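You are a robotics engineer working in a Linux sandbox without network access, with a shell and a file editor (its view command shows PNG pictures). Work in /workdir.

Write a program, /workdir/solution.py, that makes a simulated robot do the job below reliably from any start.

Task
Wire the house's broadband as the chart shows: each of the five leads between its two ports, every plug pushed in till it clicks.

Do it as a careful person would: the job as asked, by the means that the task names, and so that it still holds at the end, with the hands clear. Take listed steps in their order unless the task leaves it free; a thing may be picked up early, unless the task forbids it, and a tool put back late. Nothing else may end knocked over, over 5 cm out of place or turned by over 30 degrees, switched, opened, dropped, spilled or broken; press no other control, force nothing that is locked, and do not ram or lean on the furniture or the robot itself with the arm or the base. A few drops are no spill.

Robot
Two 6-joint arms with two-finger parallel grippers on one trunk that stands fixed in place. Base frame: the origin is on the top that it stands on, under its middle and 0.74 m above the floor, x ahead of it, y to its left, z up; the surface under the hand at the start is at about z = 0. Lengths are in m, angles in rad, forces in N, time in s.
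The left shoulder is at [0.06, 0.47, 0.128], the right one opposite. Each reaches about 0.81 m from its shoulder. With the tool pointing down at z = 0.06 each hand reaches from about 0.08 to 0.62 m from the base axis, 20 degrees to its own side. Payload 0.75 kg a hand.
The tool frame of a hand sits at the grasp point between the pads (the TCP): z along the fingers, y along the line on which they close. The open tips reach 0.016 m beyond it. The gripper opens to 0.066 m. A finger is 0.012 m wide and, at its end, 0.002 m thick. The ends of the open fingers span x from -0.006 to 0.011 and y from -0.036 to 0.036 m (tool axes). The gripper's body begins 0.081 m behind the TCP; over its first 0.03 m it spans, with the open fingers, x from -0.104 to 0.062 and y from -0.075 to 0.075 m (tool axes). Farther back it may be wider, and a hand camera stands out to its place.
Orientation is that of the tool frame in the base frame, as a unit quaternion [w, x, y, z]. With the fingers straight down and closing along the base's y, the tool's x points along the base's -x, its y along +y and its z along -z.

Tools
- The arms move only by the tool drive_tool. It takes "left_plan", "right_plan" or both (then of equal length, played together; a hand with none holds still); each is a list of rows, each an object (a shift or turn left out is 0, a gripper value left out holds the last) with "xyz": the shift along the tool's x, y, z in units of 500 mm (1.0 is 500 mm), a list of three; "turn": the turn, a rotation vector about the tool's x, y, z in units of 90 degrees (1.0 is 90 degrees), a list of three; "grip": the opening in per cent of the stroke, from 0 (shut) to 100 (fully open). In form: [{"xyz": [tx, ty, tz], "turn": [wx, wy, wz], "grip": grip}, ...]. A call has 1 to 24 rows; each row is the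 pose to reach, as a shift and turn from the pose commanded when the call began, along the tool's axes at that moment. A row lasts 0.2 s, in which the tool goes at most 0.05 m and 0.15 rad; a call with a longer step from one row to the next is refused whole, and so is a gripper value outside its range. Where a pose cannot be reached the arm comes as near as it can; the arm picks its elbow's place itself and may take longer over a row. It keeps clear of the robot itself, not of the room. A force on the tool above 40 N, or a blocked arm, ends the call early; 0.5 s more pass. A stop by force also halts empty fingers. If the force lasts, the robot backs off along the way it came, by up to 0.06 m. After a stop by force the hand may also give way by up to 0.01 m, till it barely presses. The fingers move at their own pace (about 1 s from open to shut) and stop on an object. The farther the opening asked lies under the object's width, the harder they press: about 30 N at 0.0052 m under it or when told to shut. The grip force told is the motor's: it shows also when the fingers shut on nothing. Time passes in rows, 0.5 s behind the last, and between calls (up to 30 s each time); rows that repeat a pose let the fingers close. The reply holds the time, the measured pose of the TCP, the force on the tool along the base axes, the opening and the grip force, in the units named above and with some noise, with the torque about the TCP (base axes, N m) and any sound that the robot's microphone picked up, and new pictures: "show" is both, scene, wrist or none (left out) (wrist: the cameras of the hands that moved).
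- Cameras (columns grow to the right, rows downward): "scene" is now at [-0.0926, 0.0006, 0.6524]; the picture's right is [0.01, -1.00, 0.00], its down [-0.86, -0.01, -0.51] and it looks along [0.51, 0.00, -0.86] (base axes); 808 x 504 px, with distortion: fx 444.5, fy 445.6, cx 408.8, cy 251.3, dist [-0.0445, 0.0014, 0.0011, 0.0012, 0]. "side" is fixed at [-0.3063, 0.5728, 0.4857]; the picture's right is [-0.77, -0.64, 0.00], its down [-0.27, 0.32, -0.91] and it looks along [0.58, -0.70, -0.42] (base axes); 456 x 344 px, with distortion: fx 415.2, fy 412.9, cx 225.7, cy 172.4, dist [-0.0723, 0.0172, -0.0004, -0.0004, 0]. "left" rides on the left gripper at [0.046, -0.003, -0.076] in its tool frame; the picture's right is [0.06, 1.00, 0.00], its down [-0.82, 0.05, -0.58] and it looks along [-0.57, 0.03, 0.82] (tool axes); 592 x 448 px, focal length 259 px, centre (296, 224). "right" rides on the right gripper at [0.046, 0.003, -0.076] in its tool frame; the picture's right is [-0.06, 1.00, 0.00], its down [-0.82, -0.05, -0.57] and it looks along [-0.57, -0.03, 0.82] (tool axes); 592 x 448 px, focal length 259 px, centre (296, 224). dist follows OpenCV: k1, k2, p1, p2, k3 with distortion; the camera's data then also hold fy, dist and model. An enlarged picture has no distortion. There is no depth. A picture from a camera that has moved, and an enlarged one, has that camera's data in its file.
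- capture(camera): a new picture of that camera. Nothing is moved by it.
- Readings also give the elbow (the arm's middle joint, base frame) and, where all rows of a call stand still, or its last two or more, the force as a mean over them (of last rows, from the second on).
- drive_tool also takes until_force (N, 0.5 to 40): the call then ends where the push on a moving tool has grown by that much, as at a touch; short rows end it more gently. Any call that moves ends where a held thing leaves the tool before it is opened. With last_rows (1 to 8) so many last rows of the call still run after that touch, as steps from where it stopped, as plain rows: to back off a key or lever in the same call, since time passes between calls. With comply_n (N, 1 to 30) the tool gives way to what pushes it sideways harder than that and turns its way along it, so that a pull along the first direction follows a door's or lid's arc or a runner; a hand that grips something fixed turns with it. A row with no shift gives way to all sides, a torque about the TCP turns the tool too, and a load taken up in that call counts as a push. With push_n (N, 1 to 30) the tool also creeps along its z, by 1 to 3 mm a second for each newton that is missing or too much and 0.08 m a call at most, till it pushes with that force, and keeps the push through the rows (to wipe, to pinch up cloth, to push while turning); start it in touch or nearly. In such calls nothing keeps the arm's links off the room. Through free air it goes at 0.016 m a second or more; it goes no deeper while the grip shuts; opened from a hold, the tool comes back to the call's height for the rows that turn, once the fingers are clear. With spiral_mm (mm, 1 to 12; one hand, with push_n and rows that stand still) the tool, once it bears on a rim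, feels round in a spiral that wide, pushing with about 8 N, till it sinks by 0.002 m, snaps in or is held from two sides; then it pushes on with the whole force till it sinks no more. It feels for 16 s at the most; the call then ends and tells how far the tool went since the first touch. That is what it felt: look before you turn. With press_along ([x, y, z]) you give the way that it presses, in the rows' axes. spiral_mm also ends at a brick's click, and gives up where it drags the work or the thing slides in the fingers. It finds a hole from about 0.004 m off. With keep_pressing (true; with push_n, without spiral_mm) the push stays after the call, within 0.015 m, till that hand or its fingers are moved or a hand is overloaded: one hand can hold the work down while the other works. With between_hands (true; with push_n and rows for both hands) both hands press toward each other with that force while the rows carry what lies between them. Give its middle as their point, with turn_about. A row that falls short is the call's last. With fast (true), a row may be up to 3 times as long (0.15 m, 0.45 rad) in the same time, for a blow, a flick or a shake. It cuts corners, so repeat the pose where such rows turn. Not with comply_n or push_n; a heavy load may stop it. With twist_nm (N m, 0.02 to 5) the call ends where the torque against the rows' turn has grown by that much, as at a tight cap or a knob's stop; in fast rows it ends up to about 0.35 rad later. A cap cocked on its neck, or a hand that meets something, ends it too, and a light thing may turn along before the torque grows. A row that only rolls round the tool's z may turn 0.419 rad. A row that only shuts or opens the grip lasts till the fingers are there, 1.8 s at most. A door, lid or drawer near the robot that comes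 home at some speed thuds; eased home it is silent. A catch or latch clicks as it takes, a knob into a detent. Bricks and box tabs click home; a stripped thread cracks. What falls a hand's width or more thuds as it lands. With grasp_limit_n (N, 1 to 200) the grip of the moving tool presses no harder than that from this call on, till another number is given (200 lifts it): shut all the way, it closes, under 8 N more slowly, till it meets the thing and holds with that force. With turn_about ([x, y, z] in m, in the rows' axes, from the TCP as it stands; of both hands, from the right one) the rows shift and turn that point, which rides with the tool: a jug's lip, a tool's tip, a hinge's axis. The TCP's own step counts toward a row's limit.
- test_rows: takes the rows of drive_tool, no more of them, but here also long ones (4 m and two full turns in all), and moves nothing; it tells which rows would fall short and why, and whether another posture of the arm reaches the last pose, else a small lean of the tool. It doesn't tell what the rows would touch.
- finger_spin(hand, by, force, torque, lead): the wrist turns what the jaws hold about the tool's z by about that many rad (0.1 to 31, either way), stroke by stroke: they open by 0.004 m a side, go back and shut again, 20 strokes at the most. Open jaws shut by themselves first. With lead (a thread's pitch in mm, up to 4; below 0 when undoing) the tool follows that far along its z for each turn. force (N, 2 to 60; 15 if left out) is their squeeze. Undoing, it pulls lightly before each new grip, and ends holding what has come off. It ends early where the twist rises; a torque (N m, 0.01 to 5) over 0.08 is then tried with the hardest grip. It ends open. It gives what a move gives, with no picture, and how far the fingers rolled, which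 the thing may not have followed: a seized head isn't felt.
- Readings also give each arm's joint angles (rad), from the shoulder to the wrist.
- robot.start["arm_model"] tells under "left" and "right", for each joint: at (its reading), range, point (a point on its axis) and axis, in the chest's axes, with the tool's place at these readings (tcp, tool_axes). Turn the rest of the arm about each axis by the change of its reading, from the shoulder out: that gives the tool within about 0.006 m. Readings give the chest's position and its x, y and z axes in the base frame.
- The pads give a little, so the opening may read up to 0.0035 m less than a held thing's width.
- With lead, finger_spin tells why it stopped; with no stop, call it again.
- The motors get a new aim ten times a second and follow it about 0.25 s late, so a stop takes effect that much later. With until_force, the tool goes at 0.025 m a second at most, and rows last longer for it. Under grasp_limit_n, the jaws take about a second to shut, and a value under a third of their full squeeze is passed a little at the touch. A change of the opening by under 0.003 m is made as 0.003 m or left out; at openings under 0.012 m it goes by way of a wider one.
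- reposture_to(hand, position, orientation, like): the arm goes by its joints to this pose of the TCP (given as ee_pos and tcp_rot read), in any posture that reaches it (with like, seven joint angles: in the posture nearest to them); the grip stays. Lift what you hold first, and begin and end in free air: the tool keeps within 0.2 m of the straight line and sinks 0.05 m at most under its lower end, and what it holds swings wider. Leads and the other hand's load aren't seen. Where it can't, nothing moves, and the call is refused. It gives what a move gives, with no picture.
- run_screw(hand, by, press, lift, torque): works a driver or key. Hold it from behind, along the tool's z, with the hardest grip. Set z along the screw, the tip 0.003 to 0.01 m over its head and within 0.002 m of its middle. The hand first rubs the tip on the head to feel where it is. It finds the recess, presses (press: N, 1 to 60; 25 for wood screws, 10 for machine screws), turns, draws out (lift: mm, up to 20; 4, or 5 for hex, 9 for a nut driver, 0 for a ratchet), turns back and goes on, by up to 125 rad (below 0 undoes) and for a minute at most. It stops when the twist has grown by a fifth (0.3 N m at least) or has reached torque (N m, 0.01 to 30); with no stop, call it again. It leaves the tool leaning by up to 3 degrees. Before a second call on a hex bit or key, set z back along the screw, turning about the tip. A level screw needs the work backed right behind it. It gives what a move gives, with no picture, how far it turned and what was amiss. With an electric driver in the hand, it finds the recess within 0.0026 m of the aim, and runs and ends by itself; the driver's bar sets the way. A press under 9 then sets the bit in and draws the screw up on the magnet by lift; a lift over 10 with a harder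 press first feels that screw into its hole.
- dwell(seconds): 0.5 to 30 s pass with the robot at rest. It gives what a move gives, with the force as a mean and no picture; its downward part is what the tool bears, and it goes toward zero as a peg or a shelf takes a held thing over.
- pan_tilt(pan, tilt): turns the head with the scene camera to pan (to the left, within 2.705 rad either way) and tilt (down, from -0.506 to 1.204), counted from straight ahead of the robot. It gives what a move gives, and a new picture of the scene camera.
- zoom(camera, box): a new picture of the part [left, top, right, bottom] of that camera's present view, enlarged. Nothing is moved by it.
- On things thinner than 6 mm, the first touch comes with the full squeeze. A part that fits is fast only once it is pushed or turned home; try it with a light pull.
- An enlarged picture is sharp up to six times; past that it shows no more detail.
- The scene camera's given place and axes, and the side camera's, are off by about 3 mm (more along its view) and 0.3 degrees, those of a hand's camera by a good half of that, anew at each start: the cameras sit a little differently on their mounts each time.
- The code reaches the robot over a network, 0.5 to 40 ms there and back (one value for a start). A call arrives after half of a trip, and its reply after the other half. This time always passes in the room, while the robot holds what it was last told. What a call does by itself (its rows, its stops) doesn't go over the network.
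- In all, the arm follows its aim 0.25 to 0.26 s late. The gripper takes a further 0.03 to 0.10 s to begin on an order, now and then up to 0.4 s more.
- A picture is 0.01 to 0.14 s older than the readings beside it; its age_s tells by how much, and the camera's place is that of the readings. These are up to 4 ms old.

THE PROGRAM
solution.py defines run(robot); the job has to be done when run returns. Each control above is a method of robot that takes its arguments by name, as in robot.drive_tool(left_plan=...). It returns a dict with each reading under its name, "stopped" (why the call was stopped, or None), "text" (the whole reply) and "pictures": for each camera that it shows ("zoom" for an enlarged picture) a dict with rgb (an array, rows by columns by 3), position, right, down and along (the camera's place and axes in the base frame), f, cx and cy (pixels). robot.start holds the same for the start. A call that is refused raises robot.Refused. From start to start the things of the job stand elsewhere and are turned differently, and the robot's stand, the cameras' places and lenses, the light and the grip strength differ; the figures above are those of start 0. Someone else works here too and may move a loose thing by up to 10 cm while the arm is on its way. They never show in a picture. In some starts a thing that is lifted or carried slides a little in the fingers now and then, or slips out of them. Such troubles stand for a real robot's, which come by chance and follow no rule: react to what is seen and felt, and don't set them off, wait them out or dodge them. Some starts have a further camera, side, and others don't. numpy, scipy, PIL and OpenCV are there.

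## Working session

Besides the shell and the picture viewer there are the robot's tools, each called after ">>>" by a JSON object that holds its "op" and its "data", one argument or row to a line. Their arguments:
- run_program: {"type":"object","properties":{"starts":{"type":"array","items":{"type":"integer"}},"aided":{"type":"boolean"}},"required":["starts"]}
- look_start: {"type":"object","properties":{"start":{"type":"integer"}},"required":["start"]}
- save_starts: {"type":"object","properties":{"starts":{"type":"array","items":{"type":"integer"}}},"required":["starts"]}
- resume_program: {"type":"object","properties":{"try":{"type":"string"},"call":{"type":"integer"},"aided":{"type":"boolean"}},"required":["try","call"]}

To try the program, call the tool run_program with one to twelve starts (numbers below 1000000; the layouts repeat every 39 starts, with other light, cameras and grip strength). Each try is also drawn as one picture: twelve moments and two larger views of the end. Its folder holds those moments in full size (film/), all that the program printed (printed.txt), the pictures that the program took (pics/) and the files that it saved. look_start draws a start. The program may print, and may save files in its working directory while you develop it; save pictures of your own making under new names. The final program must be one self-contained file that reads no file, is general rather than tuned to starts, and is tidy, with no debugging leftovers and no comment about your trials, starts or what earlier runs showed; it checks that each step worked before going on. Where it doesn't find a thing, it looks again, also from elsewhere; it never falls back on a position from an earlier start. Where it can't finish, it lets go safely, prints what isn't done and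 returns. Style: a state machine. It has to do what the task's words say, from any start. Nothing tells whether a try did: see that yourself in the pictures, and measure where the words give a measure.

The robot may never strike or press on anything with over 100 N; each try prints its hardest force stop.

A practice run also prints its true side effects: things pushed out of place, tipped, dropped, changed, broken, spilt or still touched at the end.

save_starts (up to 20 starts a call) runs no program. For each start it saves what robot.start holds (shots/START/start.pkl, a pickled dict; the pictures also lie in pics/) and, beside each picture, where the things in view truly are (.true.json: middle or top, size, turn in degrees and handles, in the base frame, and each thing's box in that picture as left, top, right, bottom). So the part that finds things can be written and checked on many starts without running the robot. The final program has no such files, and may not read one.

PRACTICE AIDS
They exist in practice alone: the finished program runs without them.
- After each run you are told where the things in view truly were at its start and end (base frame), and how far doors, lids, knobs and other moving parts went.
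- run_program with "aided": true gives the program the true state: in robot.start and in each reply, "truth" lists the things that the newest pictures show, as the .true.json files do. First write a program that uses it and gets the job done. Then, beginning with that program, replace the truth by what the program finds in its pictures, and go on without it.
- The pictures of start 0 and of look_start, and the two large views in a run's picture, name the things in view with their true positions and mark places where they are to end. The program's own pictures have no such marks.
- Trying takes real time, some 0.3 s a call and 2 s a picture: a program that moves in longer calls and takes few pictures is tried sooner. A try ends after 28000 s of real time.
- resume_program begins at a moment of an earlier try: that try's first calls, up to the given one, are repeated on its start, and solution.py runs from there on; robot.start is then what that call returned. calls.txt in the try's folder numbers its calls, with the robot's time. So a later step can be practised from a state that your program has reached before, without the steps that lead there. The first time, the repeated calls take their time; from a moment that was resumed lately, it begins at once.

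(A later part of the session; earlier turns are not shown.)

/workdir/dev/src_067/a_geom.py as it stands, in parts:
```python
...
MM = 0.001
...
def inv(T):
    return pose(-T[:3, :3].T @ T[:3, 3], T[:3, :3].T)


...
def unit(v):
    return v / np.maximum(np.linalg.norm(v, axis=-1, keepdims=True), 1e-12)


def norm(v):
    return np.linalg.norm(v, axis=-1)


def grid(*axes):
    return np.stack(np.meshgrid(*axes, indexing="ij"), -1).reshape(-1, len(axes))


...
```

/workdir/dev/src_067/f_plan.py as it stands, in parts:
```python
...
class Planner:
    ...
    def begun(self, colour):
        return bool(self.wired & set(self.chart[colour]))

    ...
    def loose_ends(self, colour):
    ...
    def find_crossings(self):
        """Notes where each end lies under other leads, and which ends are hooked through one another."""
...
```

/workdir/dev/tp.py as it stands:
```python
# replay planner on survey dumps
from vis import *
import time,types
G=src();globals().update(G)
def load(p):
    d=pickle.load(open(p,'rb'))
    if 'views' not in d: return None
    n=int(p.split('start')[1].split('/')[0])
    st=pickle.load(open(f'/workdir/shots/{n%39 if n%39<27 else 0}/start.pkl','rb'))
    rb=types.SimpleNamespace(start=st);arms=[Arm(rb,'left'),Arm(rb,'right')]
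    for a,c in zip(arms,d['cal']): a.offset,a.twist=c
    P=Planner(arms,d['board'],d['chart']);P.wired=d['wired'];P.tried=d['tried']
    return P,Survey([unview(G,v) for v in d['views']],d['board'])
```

View /workdir/dev/v/m.png

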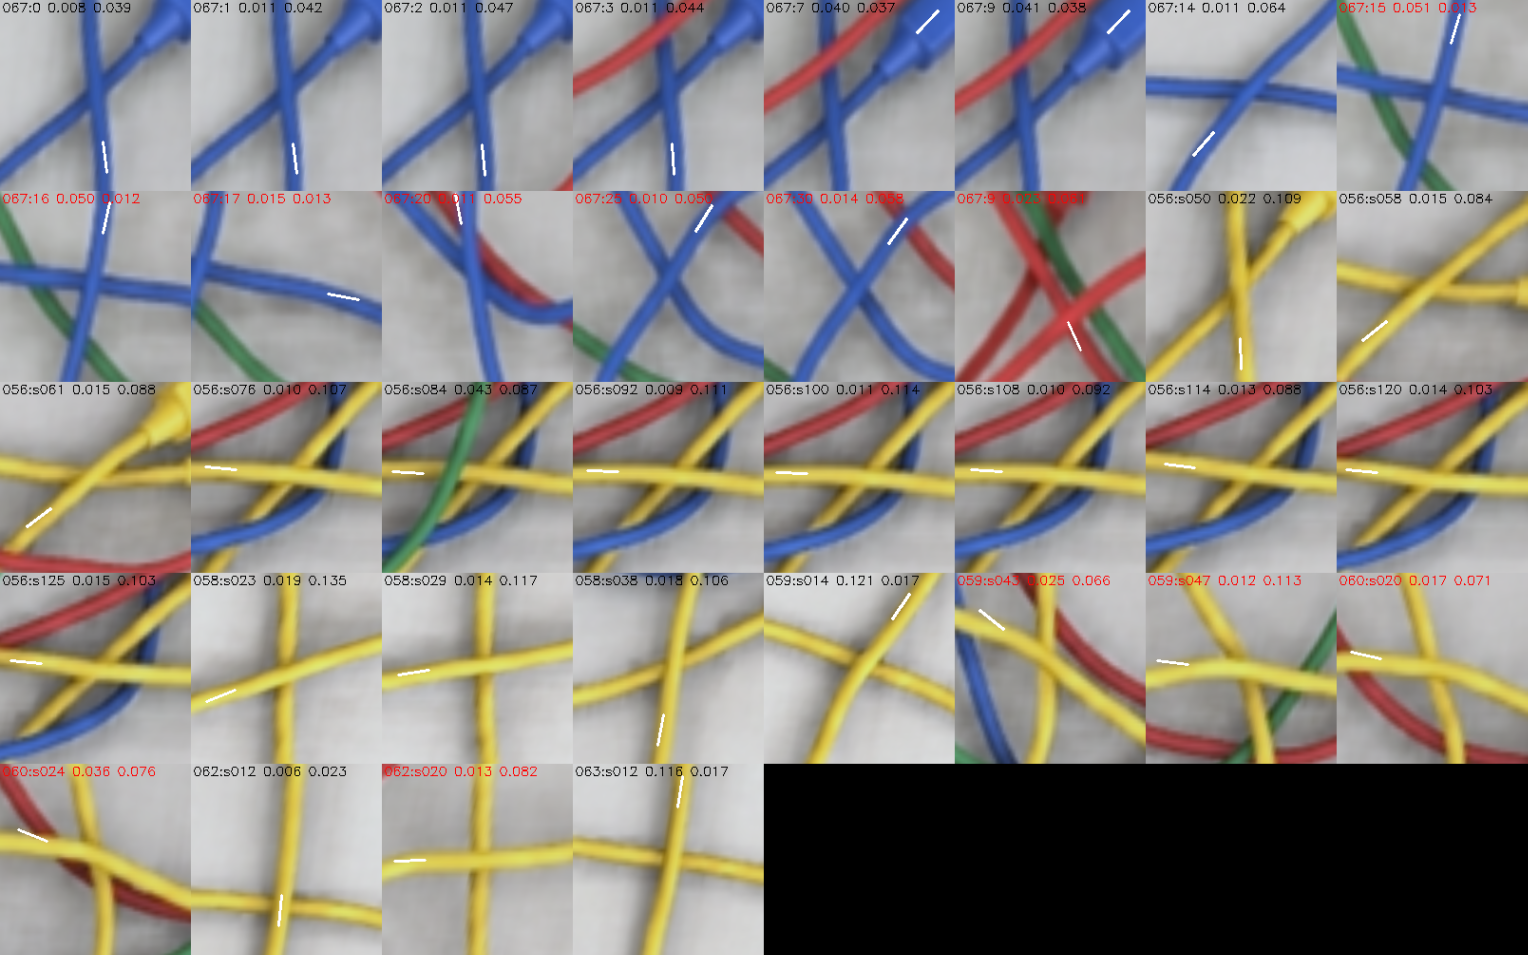

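```bash
cd /workdir/dev && cat > st1.py <<'EOF'
from tp import *
import re
part=int(sys.argv[1])
runs=sorted(glob.glob('/workdir/runs/05[0-6]_*')+glob.glob('/workdir/runs/06[45]_*'))
for r in runs[part::2]:
    L=open(r+'/log.txt').read().split('\n');S=[]
    for i,l in enumerate(L):
        m=re.match(r'[\d.]+ step (\w+) (.*) (left|right) (\w+) ?(\S*)',l)
        if m: S.append((L[i-1].split()[-1],m[1],m[2],m[4],float(m[5] or 0)))
    W=[]
    for s in S:
        try: W.append(pickle.load(open(f'{r}/{s[0]}.pkl','rb'))['wired'])
        except Exception: W.append(None)
    for n,s in enumerate(S[:-1]):
        if W[n] is None or W[n+1] is None or not(W[n+1]-W[n]): continue
        P,T=None,None
        d=pickle.load(open(f'{r}/{s[0]}.pkl','rb'))
        if set(d['chart'][s[1]])&W[n] or not W[n]: continue
        P,T=load(f'{r}/{s[0]}.pkl');P.table=T
        P.ends=[e for c in P.chart for e in P.loose_ends(c)];P.find_crossings()
        E=[e for e in P.ends if e.colour==s[1] and e.port!=s[2]]
        if not E: continue
        u={c[:3]:(int(min(v)),int(max(v))) for c,v in E[0].under.items() if v and P.begun(c)}
        if u: print(r.split('/')[-1],n,'x%.2f'%P.board[0,3],s[1],s[2],u,' '.join('%s%d'%(t[3][0],t[4]*1000) for t in S[n+1:] if t[1]==s[1]),flush=True)
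EOF
export OMP_NUM_THREADS=1 OPENBLAS_NUM_THREADS=1; (python3 st1.py 0 >v/a0 & python3 st1.py 1 >v/a1; wait); sort v/a0 v/a1; ls -d ../runs/05[0-6]_* ../runs/06[45]_* | wc -l
```

```text
050_start16 3 x0.43 blue LAN 3 {'red': (11, 78)} F0
050_start17 2 x0.44 blue LAN 3 {'red': (8, 82)} F0
050_start18 2 x0.34 red ROOM 4 {'blu': (68, 68)} F0 T45 F0
050_start19 2 x0.48 blue LAN 3 {'red': (6, 83)} F0
050_start19 9 x0.48 green ROOM 2 {'gre': (19, 19)} F0
050_start20 10 x0.43 green ROOM 2 {'gre': (22, 23)} F0
050_start22 14 x0.39 yellow ROOM 3 {'gre': (20, 37), 'red': (29, 30)} F0
050_start22 2 x0.39 blue LAN 3 {'red': (6, 80)} T55 T75 T95 T145 F0 F0
050_start23 2 x0.48 blue LAN 3 {'red': (18, 76)} F0
050_start24 10 x0.34 green ROOM 2 {'blu': (71, 71), 'red': (82, 82)} F0
050_start25 2 x0.38 blue LAN 3 {'red': (12, 85)} F0
050_start26 10 x0.43 yellow ROOM 3 {'blu': (19, 20), 'gre': (12, 13)} F0 T105 F0 T115 T105 T45 T65 T85 T45 T45 T65 T45 F0 T115 T115 T85 T105 T145 F0
050_start26 2 x0.43 blue LAN 3 {'red': (17, 77)} T45 F0
050_start26 23 x0.43 yellow ROOM 3 {'blu': (17, 18), 'gre': (1, 1), 'red': (12, 13)} T115 T115 T85 T105 T145 F0
051_start18 2 x0.33 red ROOM 4 {'blu': (68, 68)} w0 l30 w0
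051_start18 21 x0.33 grey WAN {'gre': (55, 56)} l45 l45 l65 l45 l45 l105 l125 l45
051_start21 20 x0.48 blue LAN 3 {'red': (18, 19)} w0
051_start21 22 x0.48 green ROOM 2 {'blu': (81, 82)} w0
051_start22 22 x0.38 yellow ROOM 3 {'red': (36, 37)} l30 w0 w0 w0
051_start26 15 x0.43 yellow LAN 4 {'red': (82, 82)} w0
051_start26 3 x0.43 blue LAN 3 {'red': (18, 76)} l30 w0 l30 w0 l45 w0 w0 w0 d115 d95 w0
051_start7 3 x0.43 red ROOM 4 {'blu': (68, 68)} w0
052_start18 3 x0.33 red ROOM 4 {'blu': (68, 68)} w0
052_start21 7 x0.48 green ROOM 2 {'gre': (21, 22)} l30 l30 l30 l30 l45 l30 l45 l30 w0
052_start22 18 x0.38 red LAN 2 {'blu': (0, 1)} l115 d75 l45 w0
052_start26 4 x0.43 blue LAN 3 {'red': (18, 76)} l30 w0
052_start26 7 x0.43 yellow LAN 4 {'red': (83, 83)} w0
056_start21 7 x0.48 green ROOM 2 {'gre': (21, 22)} w0
056_start40 2 x0.48 red ROOM 4 {'blu': (29, 83)} w0 d85 d65 d195 l55 d195 l0 w0
056_start46 3 x0.44 red ROOM 4 {'blu': (18, 69)} w0
056_start57 3 x0.33 red ROOM 4 {'blu': (68, 68)} w0 l30 w0
056_start61 6 x0.38 red ROOM 4 {'blu': (5, 87)} w0
064_start100 10 x0.39 red LAN 2 {'blu': (4, 4)} w0
064_start139 8 x0.38 red ROOM 4 {'blu': (81, 82)} w0
064_start22 14 x0.38 red LAN 2 {'blu': (7, 7)} w0
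064_start22 3 x0.38 yellow ROOM 3 {'blu': (9, 11)} w0 d145 w0 d135 d135 d85 w0
064_start41 3 x0.48 red LAN 2 {'blu': (65, 65)} w0
064_start43 4 x0.43 yellow LAN 4 {'red': (8, 84)} d115 w0
064_start44 4 x0.38 blue LAN 3 {'red': (15, 75)} w0
064_start44 9 x0.38 green ROOM 2 {'gre': (7, 8)} w0
064_start45 2 x0.48 red LAN 2 {'blu': (11, 13)} w0
064_start48 6 x0.38 blue LAN 3 {'red': (3, 3)} l45 w0
064_start49 2 x0.43 red ROOM 4 {'blu': (68, 68)} d65 l0 w0
064_start50 2 x0.49 red ROOM 4 {'blu': (11, 58)} d55 w0
064_start51 2 x0.49 blue LAN 3 {'red': (8, 85)} w0
064_start79 2 x0.48 red ROOM 4 {'blu': (29, 82)} d45 w0
065_start39 2 x0.43 red ROOM 4 {'blu': (9, 64)} d45 d65 d165 d85 l30 w0
065_start52 4 x0.33 red ROOM 4 {'blu': (63, 63)} w0 d45 d45 l30 w0
065_start53 2 x0.33 red ROOM 4 {'blu': (68, 69)} d45 d45 w0
065_start54 2 x0.48 red ROOM 4 {'blu': (6, 72)} d145 d45 w0
065_start55 3 x0.43 blue LAN 3 {'red': (11, 79)} w0
065_start56 2 x0.43 blue LAN 3 {'red': (7, 81)} w0
065_start58 2 x0.48 blue LAN 3 {'red': (6, 81)} w0
065_start58 9 x0.48 green ROOM 2 {'gre': (17, 17)} w0
065_start60 7 x0.49 green ROOM 2 {'gre': (21, 22)} w0
065_start62 2 x0.49 blue LAN 3 {'red': (19, 76)} w0
065_start64 3 x0.37 blue LAN 3 {'red': (9, 10)} w0
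065_start65 4 x0.43 blue LAN 3 {'red': (18, 75)} l30 w0 l30 w0
065_start65 9 x0.43 yellow LAN 4 {'red': (81, 82)} w0
58
```

```bash
cd /workdir/dev && cat > st2.py <<'EOF'
from tp import *
import re
part=int(sys.argv[1])
runs=sorted(glob.glob('/workdir/runs/05[2-6]_*')+glob.glob('/workdir/runs/06[45]_*'))
def plain(T,P):
    t=T.tones[int(round(float(T.at(T.source.clip(0),P[:3,3]))))]
    return np.ptp(t.at(inv(t.view.T)@P,grid(np.arange(3,10.6,.5),[-2,0,2],[4])*MM)[0].reshape(-1,3,3).mean(1),axis=0).max()
for r in runs[part::2]:
    L=open(r+'/log.txt').read().split('\n');S=[]
    for i,l in enumerate(L):
        m=re.match(r'[\d.]+ step (\w+) (.*) (left|right) (\w+) ?(\S*)',l)
        if m: S.append([L[i-1].split()[-1],m[1],m[2],m[4],float(m[5] or 0),None])
        m=re.match(r'\s+[\d.]+ lay \[(.*)\]',l)
        if m and S: S[-1][5]=np.array(m[1].split(),float)
    for n,s in enumerate(S[:-1]):
        if s[5] is None: continue
        P,T=load(f'{r}/{s[0]}.pkl');P.table=T;P2,T2=load(f'{r}/{S[n+1][0]}.pkl');P2.table=T2
        at=P2.tried[-1][1];E=min(P.loose_ends(s[1]),key=lambda e:norm(e.course[min(int(s[4]/.005),len(e.course)-1)]-at))
        mid=E.course[:49][-1];d0=norm(at-mid);d1=(s[5][:2]-mid)@unit(at-mid)
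        E2=[e for e in P2.loose_ends(s[1]) if e.plug is not None]
        print('%.3f'%(d0-d1),'left %.3f'%d1,'side %.3f'%abs(np.cross(np.r_[s[5][:2]-mid,0],np.r_[unit(at-mid),0])[2]),r.split('/')[-1],n,s[1],'tied' if P.begun(s[1]) else '',s[3],s[4],'after',['%.2f'%plain(T2,e.plug) for e in E2],flush=True)
EOF
export OMP_NUM_THREADS=1 OPENBLAS_NUM_THREADS=1; (python3 st2.py 0 >v/a0 & python3 st2.py 1 >v/a1; wait); sort -rn v/a0 v/a1 | head -32; cat v/a0 v/a1 | wc -l; echo; grep -E "'0\.[01]" v/a0 v/a1
```

```text
0.243 left -0.017 side 0.227 064_start51 6 green  lay 0.0 after ['0.54', '0.45']
0.158 left 0.066 side 0.039 064_start79 7 green  wire 0.0 after ['0.44', '0.43']
0.144 left 0.073 side 0.154 064_start45 6 green  lay 0.0 after ['0.44', '0.60']
0.135 left 0.089 side 0.240 056_start42 10 green  lay 0.0 after ['0.61', '0.51']
0.130 left 0.067 side 0.141 065_start59 4 red  lay 0.03 after ['0.53', '0.47']
0.128 left 0.058 side 0.076 052_start21 20 blue tied lay 0.03 after ['0.56']
0.127 left 0.077 side 0.002 065_start39 7 red tied lay 0.03 after ['0.48']
0.124 left 0.054 side 0.030 065_start55 0 grey  lay 0.045 after ['0.47', '0.50']
0.120 left 0.084 side 0.023 065_start56 11 grey tied lay 0.03 after ['0.51']
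0.117 left 0.107 side 0.154 056_start46 9 green  lay 0.0 after ['0.47', '0.43']
0.116 left 0.062 side 0.055 065_start56 9 grey  lay 0.045 after ['0.58', '0.45']
0.115 left 0.109 side 0.199 065_start56 6 green  lay 0.0 after ['0.50', '0.44']
0.102 left 0.087 side 0.030 065_start60 6 green  lay 0.045 after ['0.55', '0.43']
0.101 left 0.095 side 0.017 054_start21 4 green  wire 0.0 after ['0.05', '0.04']
0.094 left 0.088 side 0.023 056_start47 13 green tied lay 0.055 after ['0.60']
0.091 left 0.103 side 0.001 064_start48 9 yellow  lay 0.03 after ['0.42', '0.46']
0.090 left 0.113 side 0.072 052_start21 15 green tied lay 0.03 after ['0.60']
0.077 left 0.112 side 0.042 052_start26 5 blue tied lay 0.03 after ['0.62']
0.073 left 0.150 side 0.280 065_start58 6 green  lay 0.0 after ['0.45', '0.56']
0.073 left 0.132 side 0.005 052_start21 28 yellow tied lay 0.03 after ['0.54']
0.071 left 0.152 side 0.274 064_start44 8 green  lay 0.0 after ['0.47', '0.45']
0.070 left 0.134 side 0.036 065_start65 7 blue tied lay 0.03 after ['0.67']
0.068 left 0.138 side 0.040 052_start21 8 green tied lay 0.03 after ['0.59']
0.068 left 0.132 side 0.035 056_start57 5 red tied lay 0.03 after ['0.45']
0.059 left 0.155 side 0.109 052_start18 0 grey  layhook 0.0 after ['0.58', '0.58']
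0.058 left 0.167 side 0.067 064_start50 5 green  lay 0.0 after ['0.63', '0.63']
0.057 left 0.145 side 0.042 052_start21 13 green tied lay 0.03 after ['0.55']
0.056 left 0.122 side 0.101 064_start139 5 yellow tied lay 0.045 after ['0.57']
0.055 left 0.161 side 0.108 056_start57 0 grey  layhook 0.0 after ['0.55', '0.50']
0.055 left 0.141 side 0.030 065_start52 8 red tied lay 0.03 after ['0.43']
0.054 left 0.138 side 0.054 052_start24 28 red  lay 0.045 after ['0.64', '0.52']
0.053 left 0.151 side 0.056 065_start65 2 red tied lay 0.03 after ['0.56']
135

v/a0:0.018 left 0.092 side 0.002 054_start21 0 blue  wire 0.0 after ['0.04', '0.04']
v/a0:0.043 left 0.021 side 0.007 054_start21 2 blue  lay 0.045 after ['0.49', '0.04']
v/a0:0.101 left 0.095 side 0.017 054_start21 4 green  wire 0.0 after ['0.05', '0.04']
v/a0:0.047 left 0.128 side 0.009 054_start21 5 green  wire 0.0 after ['0.06', '0.05']
v/a0:0.053 left 0.128 side 0.006 054_start21 6 green  wire 0.0 after ['0.04', '0.05']
v/a0:0.051 left 0.129 side 0.005 054_start21 7 green  wire 0.0 after ['0.04', '0.04']
v/a0:-0.026 left 0.260 side 0.037 054_start21 8 green  lay 0.0 after ['0.40', '0.05']
v/a0:0.025 left 0.176 side 0.022 065_start60 5 green  lay 0.03 after ['0.06', '0.39']
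v/a1:-0.013 left 0.123 side 0.026 056_start61 2 yellow  layhook 0.075 after ['0.04', '0.05']
v/a1:0.026 left 0.187 side 0.013 056_start61 9 yellow  wire 0.0 after ['0.05', '0.17']
v/a1:0.024 left 0.181 side 0.010 056_start61 10 yellow  wire 0.0 after ['0.04', '0.69']
v/a1:-0.003 left 0.181 side 0.129 056_start61 11 yellow  lay 0.045 after ['0.05', '0.06']
v/a1:0.016 left 0.209 side 0.038 056_start61 16 yellow  wire 0.0 after ['0.05', '0.08']
v/a1:0.022 left 0.193 side 0.036 056_start61 17 yellow  wire 0.0 after ['0.05', '0.08']
v/a1:0.039 left 0.138 side 0.040 056_start61 20 yellow  wire 0.0 after ['0.05', '0.05']
v/a1:-0.009 left 0.188 side 0.042 056_start61 21 yellow  wire 0.0 after ['0.05', '0.05']
v/a1:-0.012 left 0.205 side 0.031 056_start61 22 yellow  wire 0.0 after ['0.06', '0.06']
v/a1:0.030 left 0.174 side 0.035 056_start61 23 yellow  wire 0.0 after ['0.06', '0.05']
v/a1:0.017 left 0.184 side 0.043 056_start61 24 yellow  wire 0.0 after ['0.05', '0.07']
v/a1:-0.021 left 0.227 side 0.001 056_start61 25 yellow  wire 0.0 after ['0.06', '0.05']
v/a1:0.052 left 0.152 side 0.009 056_start61 27 yellow  wire 0.0 after ['0.05', '0.04']
v/a1:0.053 left 0.121 side 0.002 056_start61 28 yellow  wire 0.0 after ['0.04', '0.07']
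v/a1:-0.065 left 0.209 side 0.040 056_start61 29 yellow  wire 0.0 after ['0.05', '0.05']
v/a1:-0.028 left 0.177 side 0.008 056_start61 30 yellow  wire 0.0 after ['0.04', '0.03']
v/a1:-0.016 left 0.214 side 0.058 056_start61 31 yellow  wire 0.0 after ['0.04', '0.04']
v/a1:0.023 left 0.213 side 0.034 056_start61 32 yellow  wire 0.0 after ['0.05', '0.05']
v/a1:-0.016 left 0.247 side 0.001 056_start61 34 yellow  wire 0.0 after ['0.04', '0.04']
v/a1:-0.031 left 0.253 side 0.023 056_start61 35 yellow  wire 0.0 after ['0.06', '0.05']
v/a1:-0.017 left 0.253 side 0.028 056_start61 36 yellow  wire 0.0 after ['0.06', '0.06']
v/a1:0.004 left 0.220 side 0.040 056_start61 37 yellow  wire 0.0 after ['0.04', '0.06']
v/a1:0.036 left 0.104 side 0.277 064_start48 12 green  lay 0.085 after ['0.02', '0.03']
```

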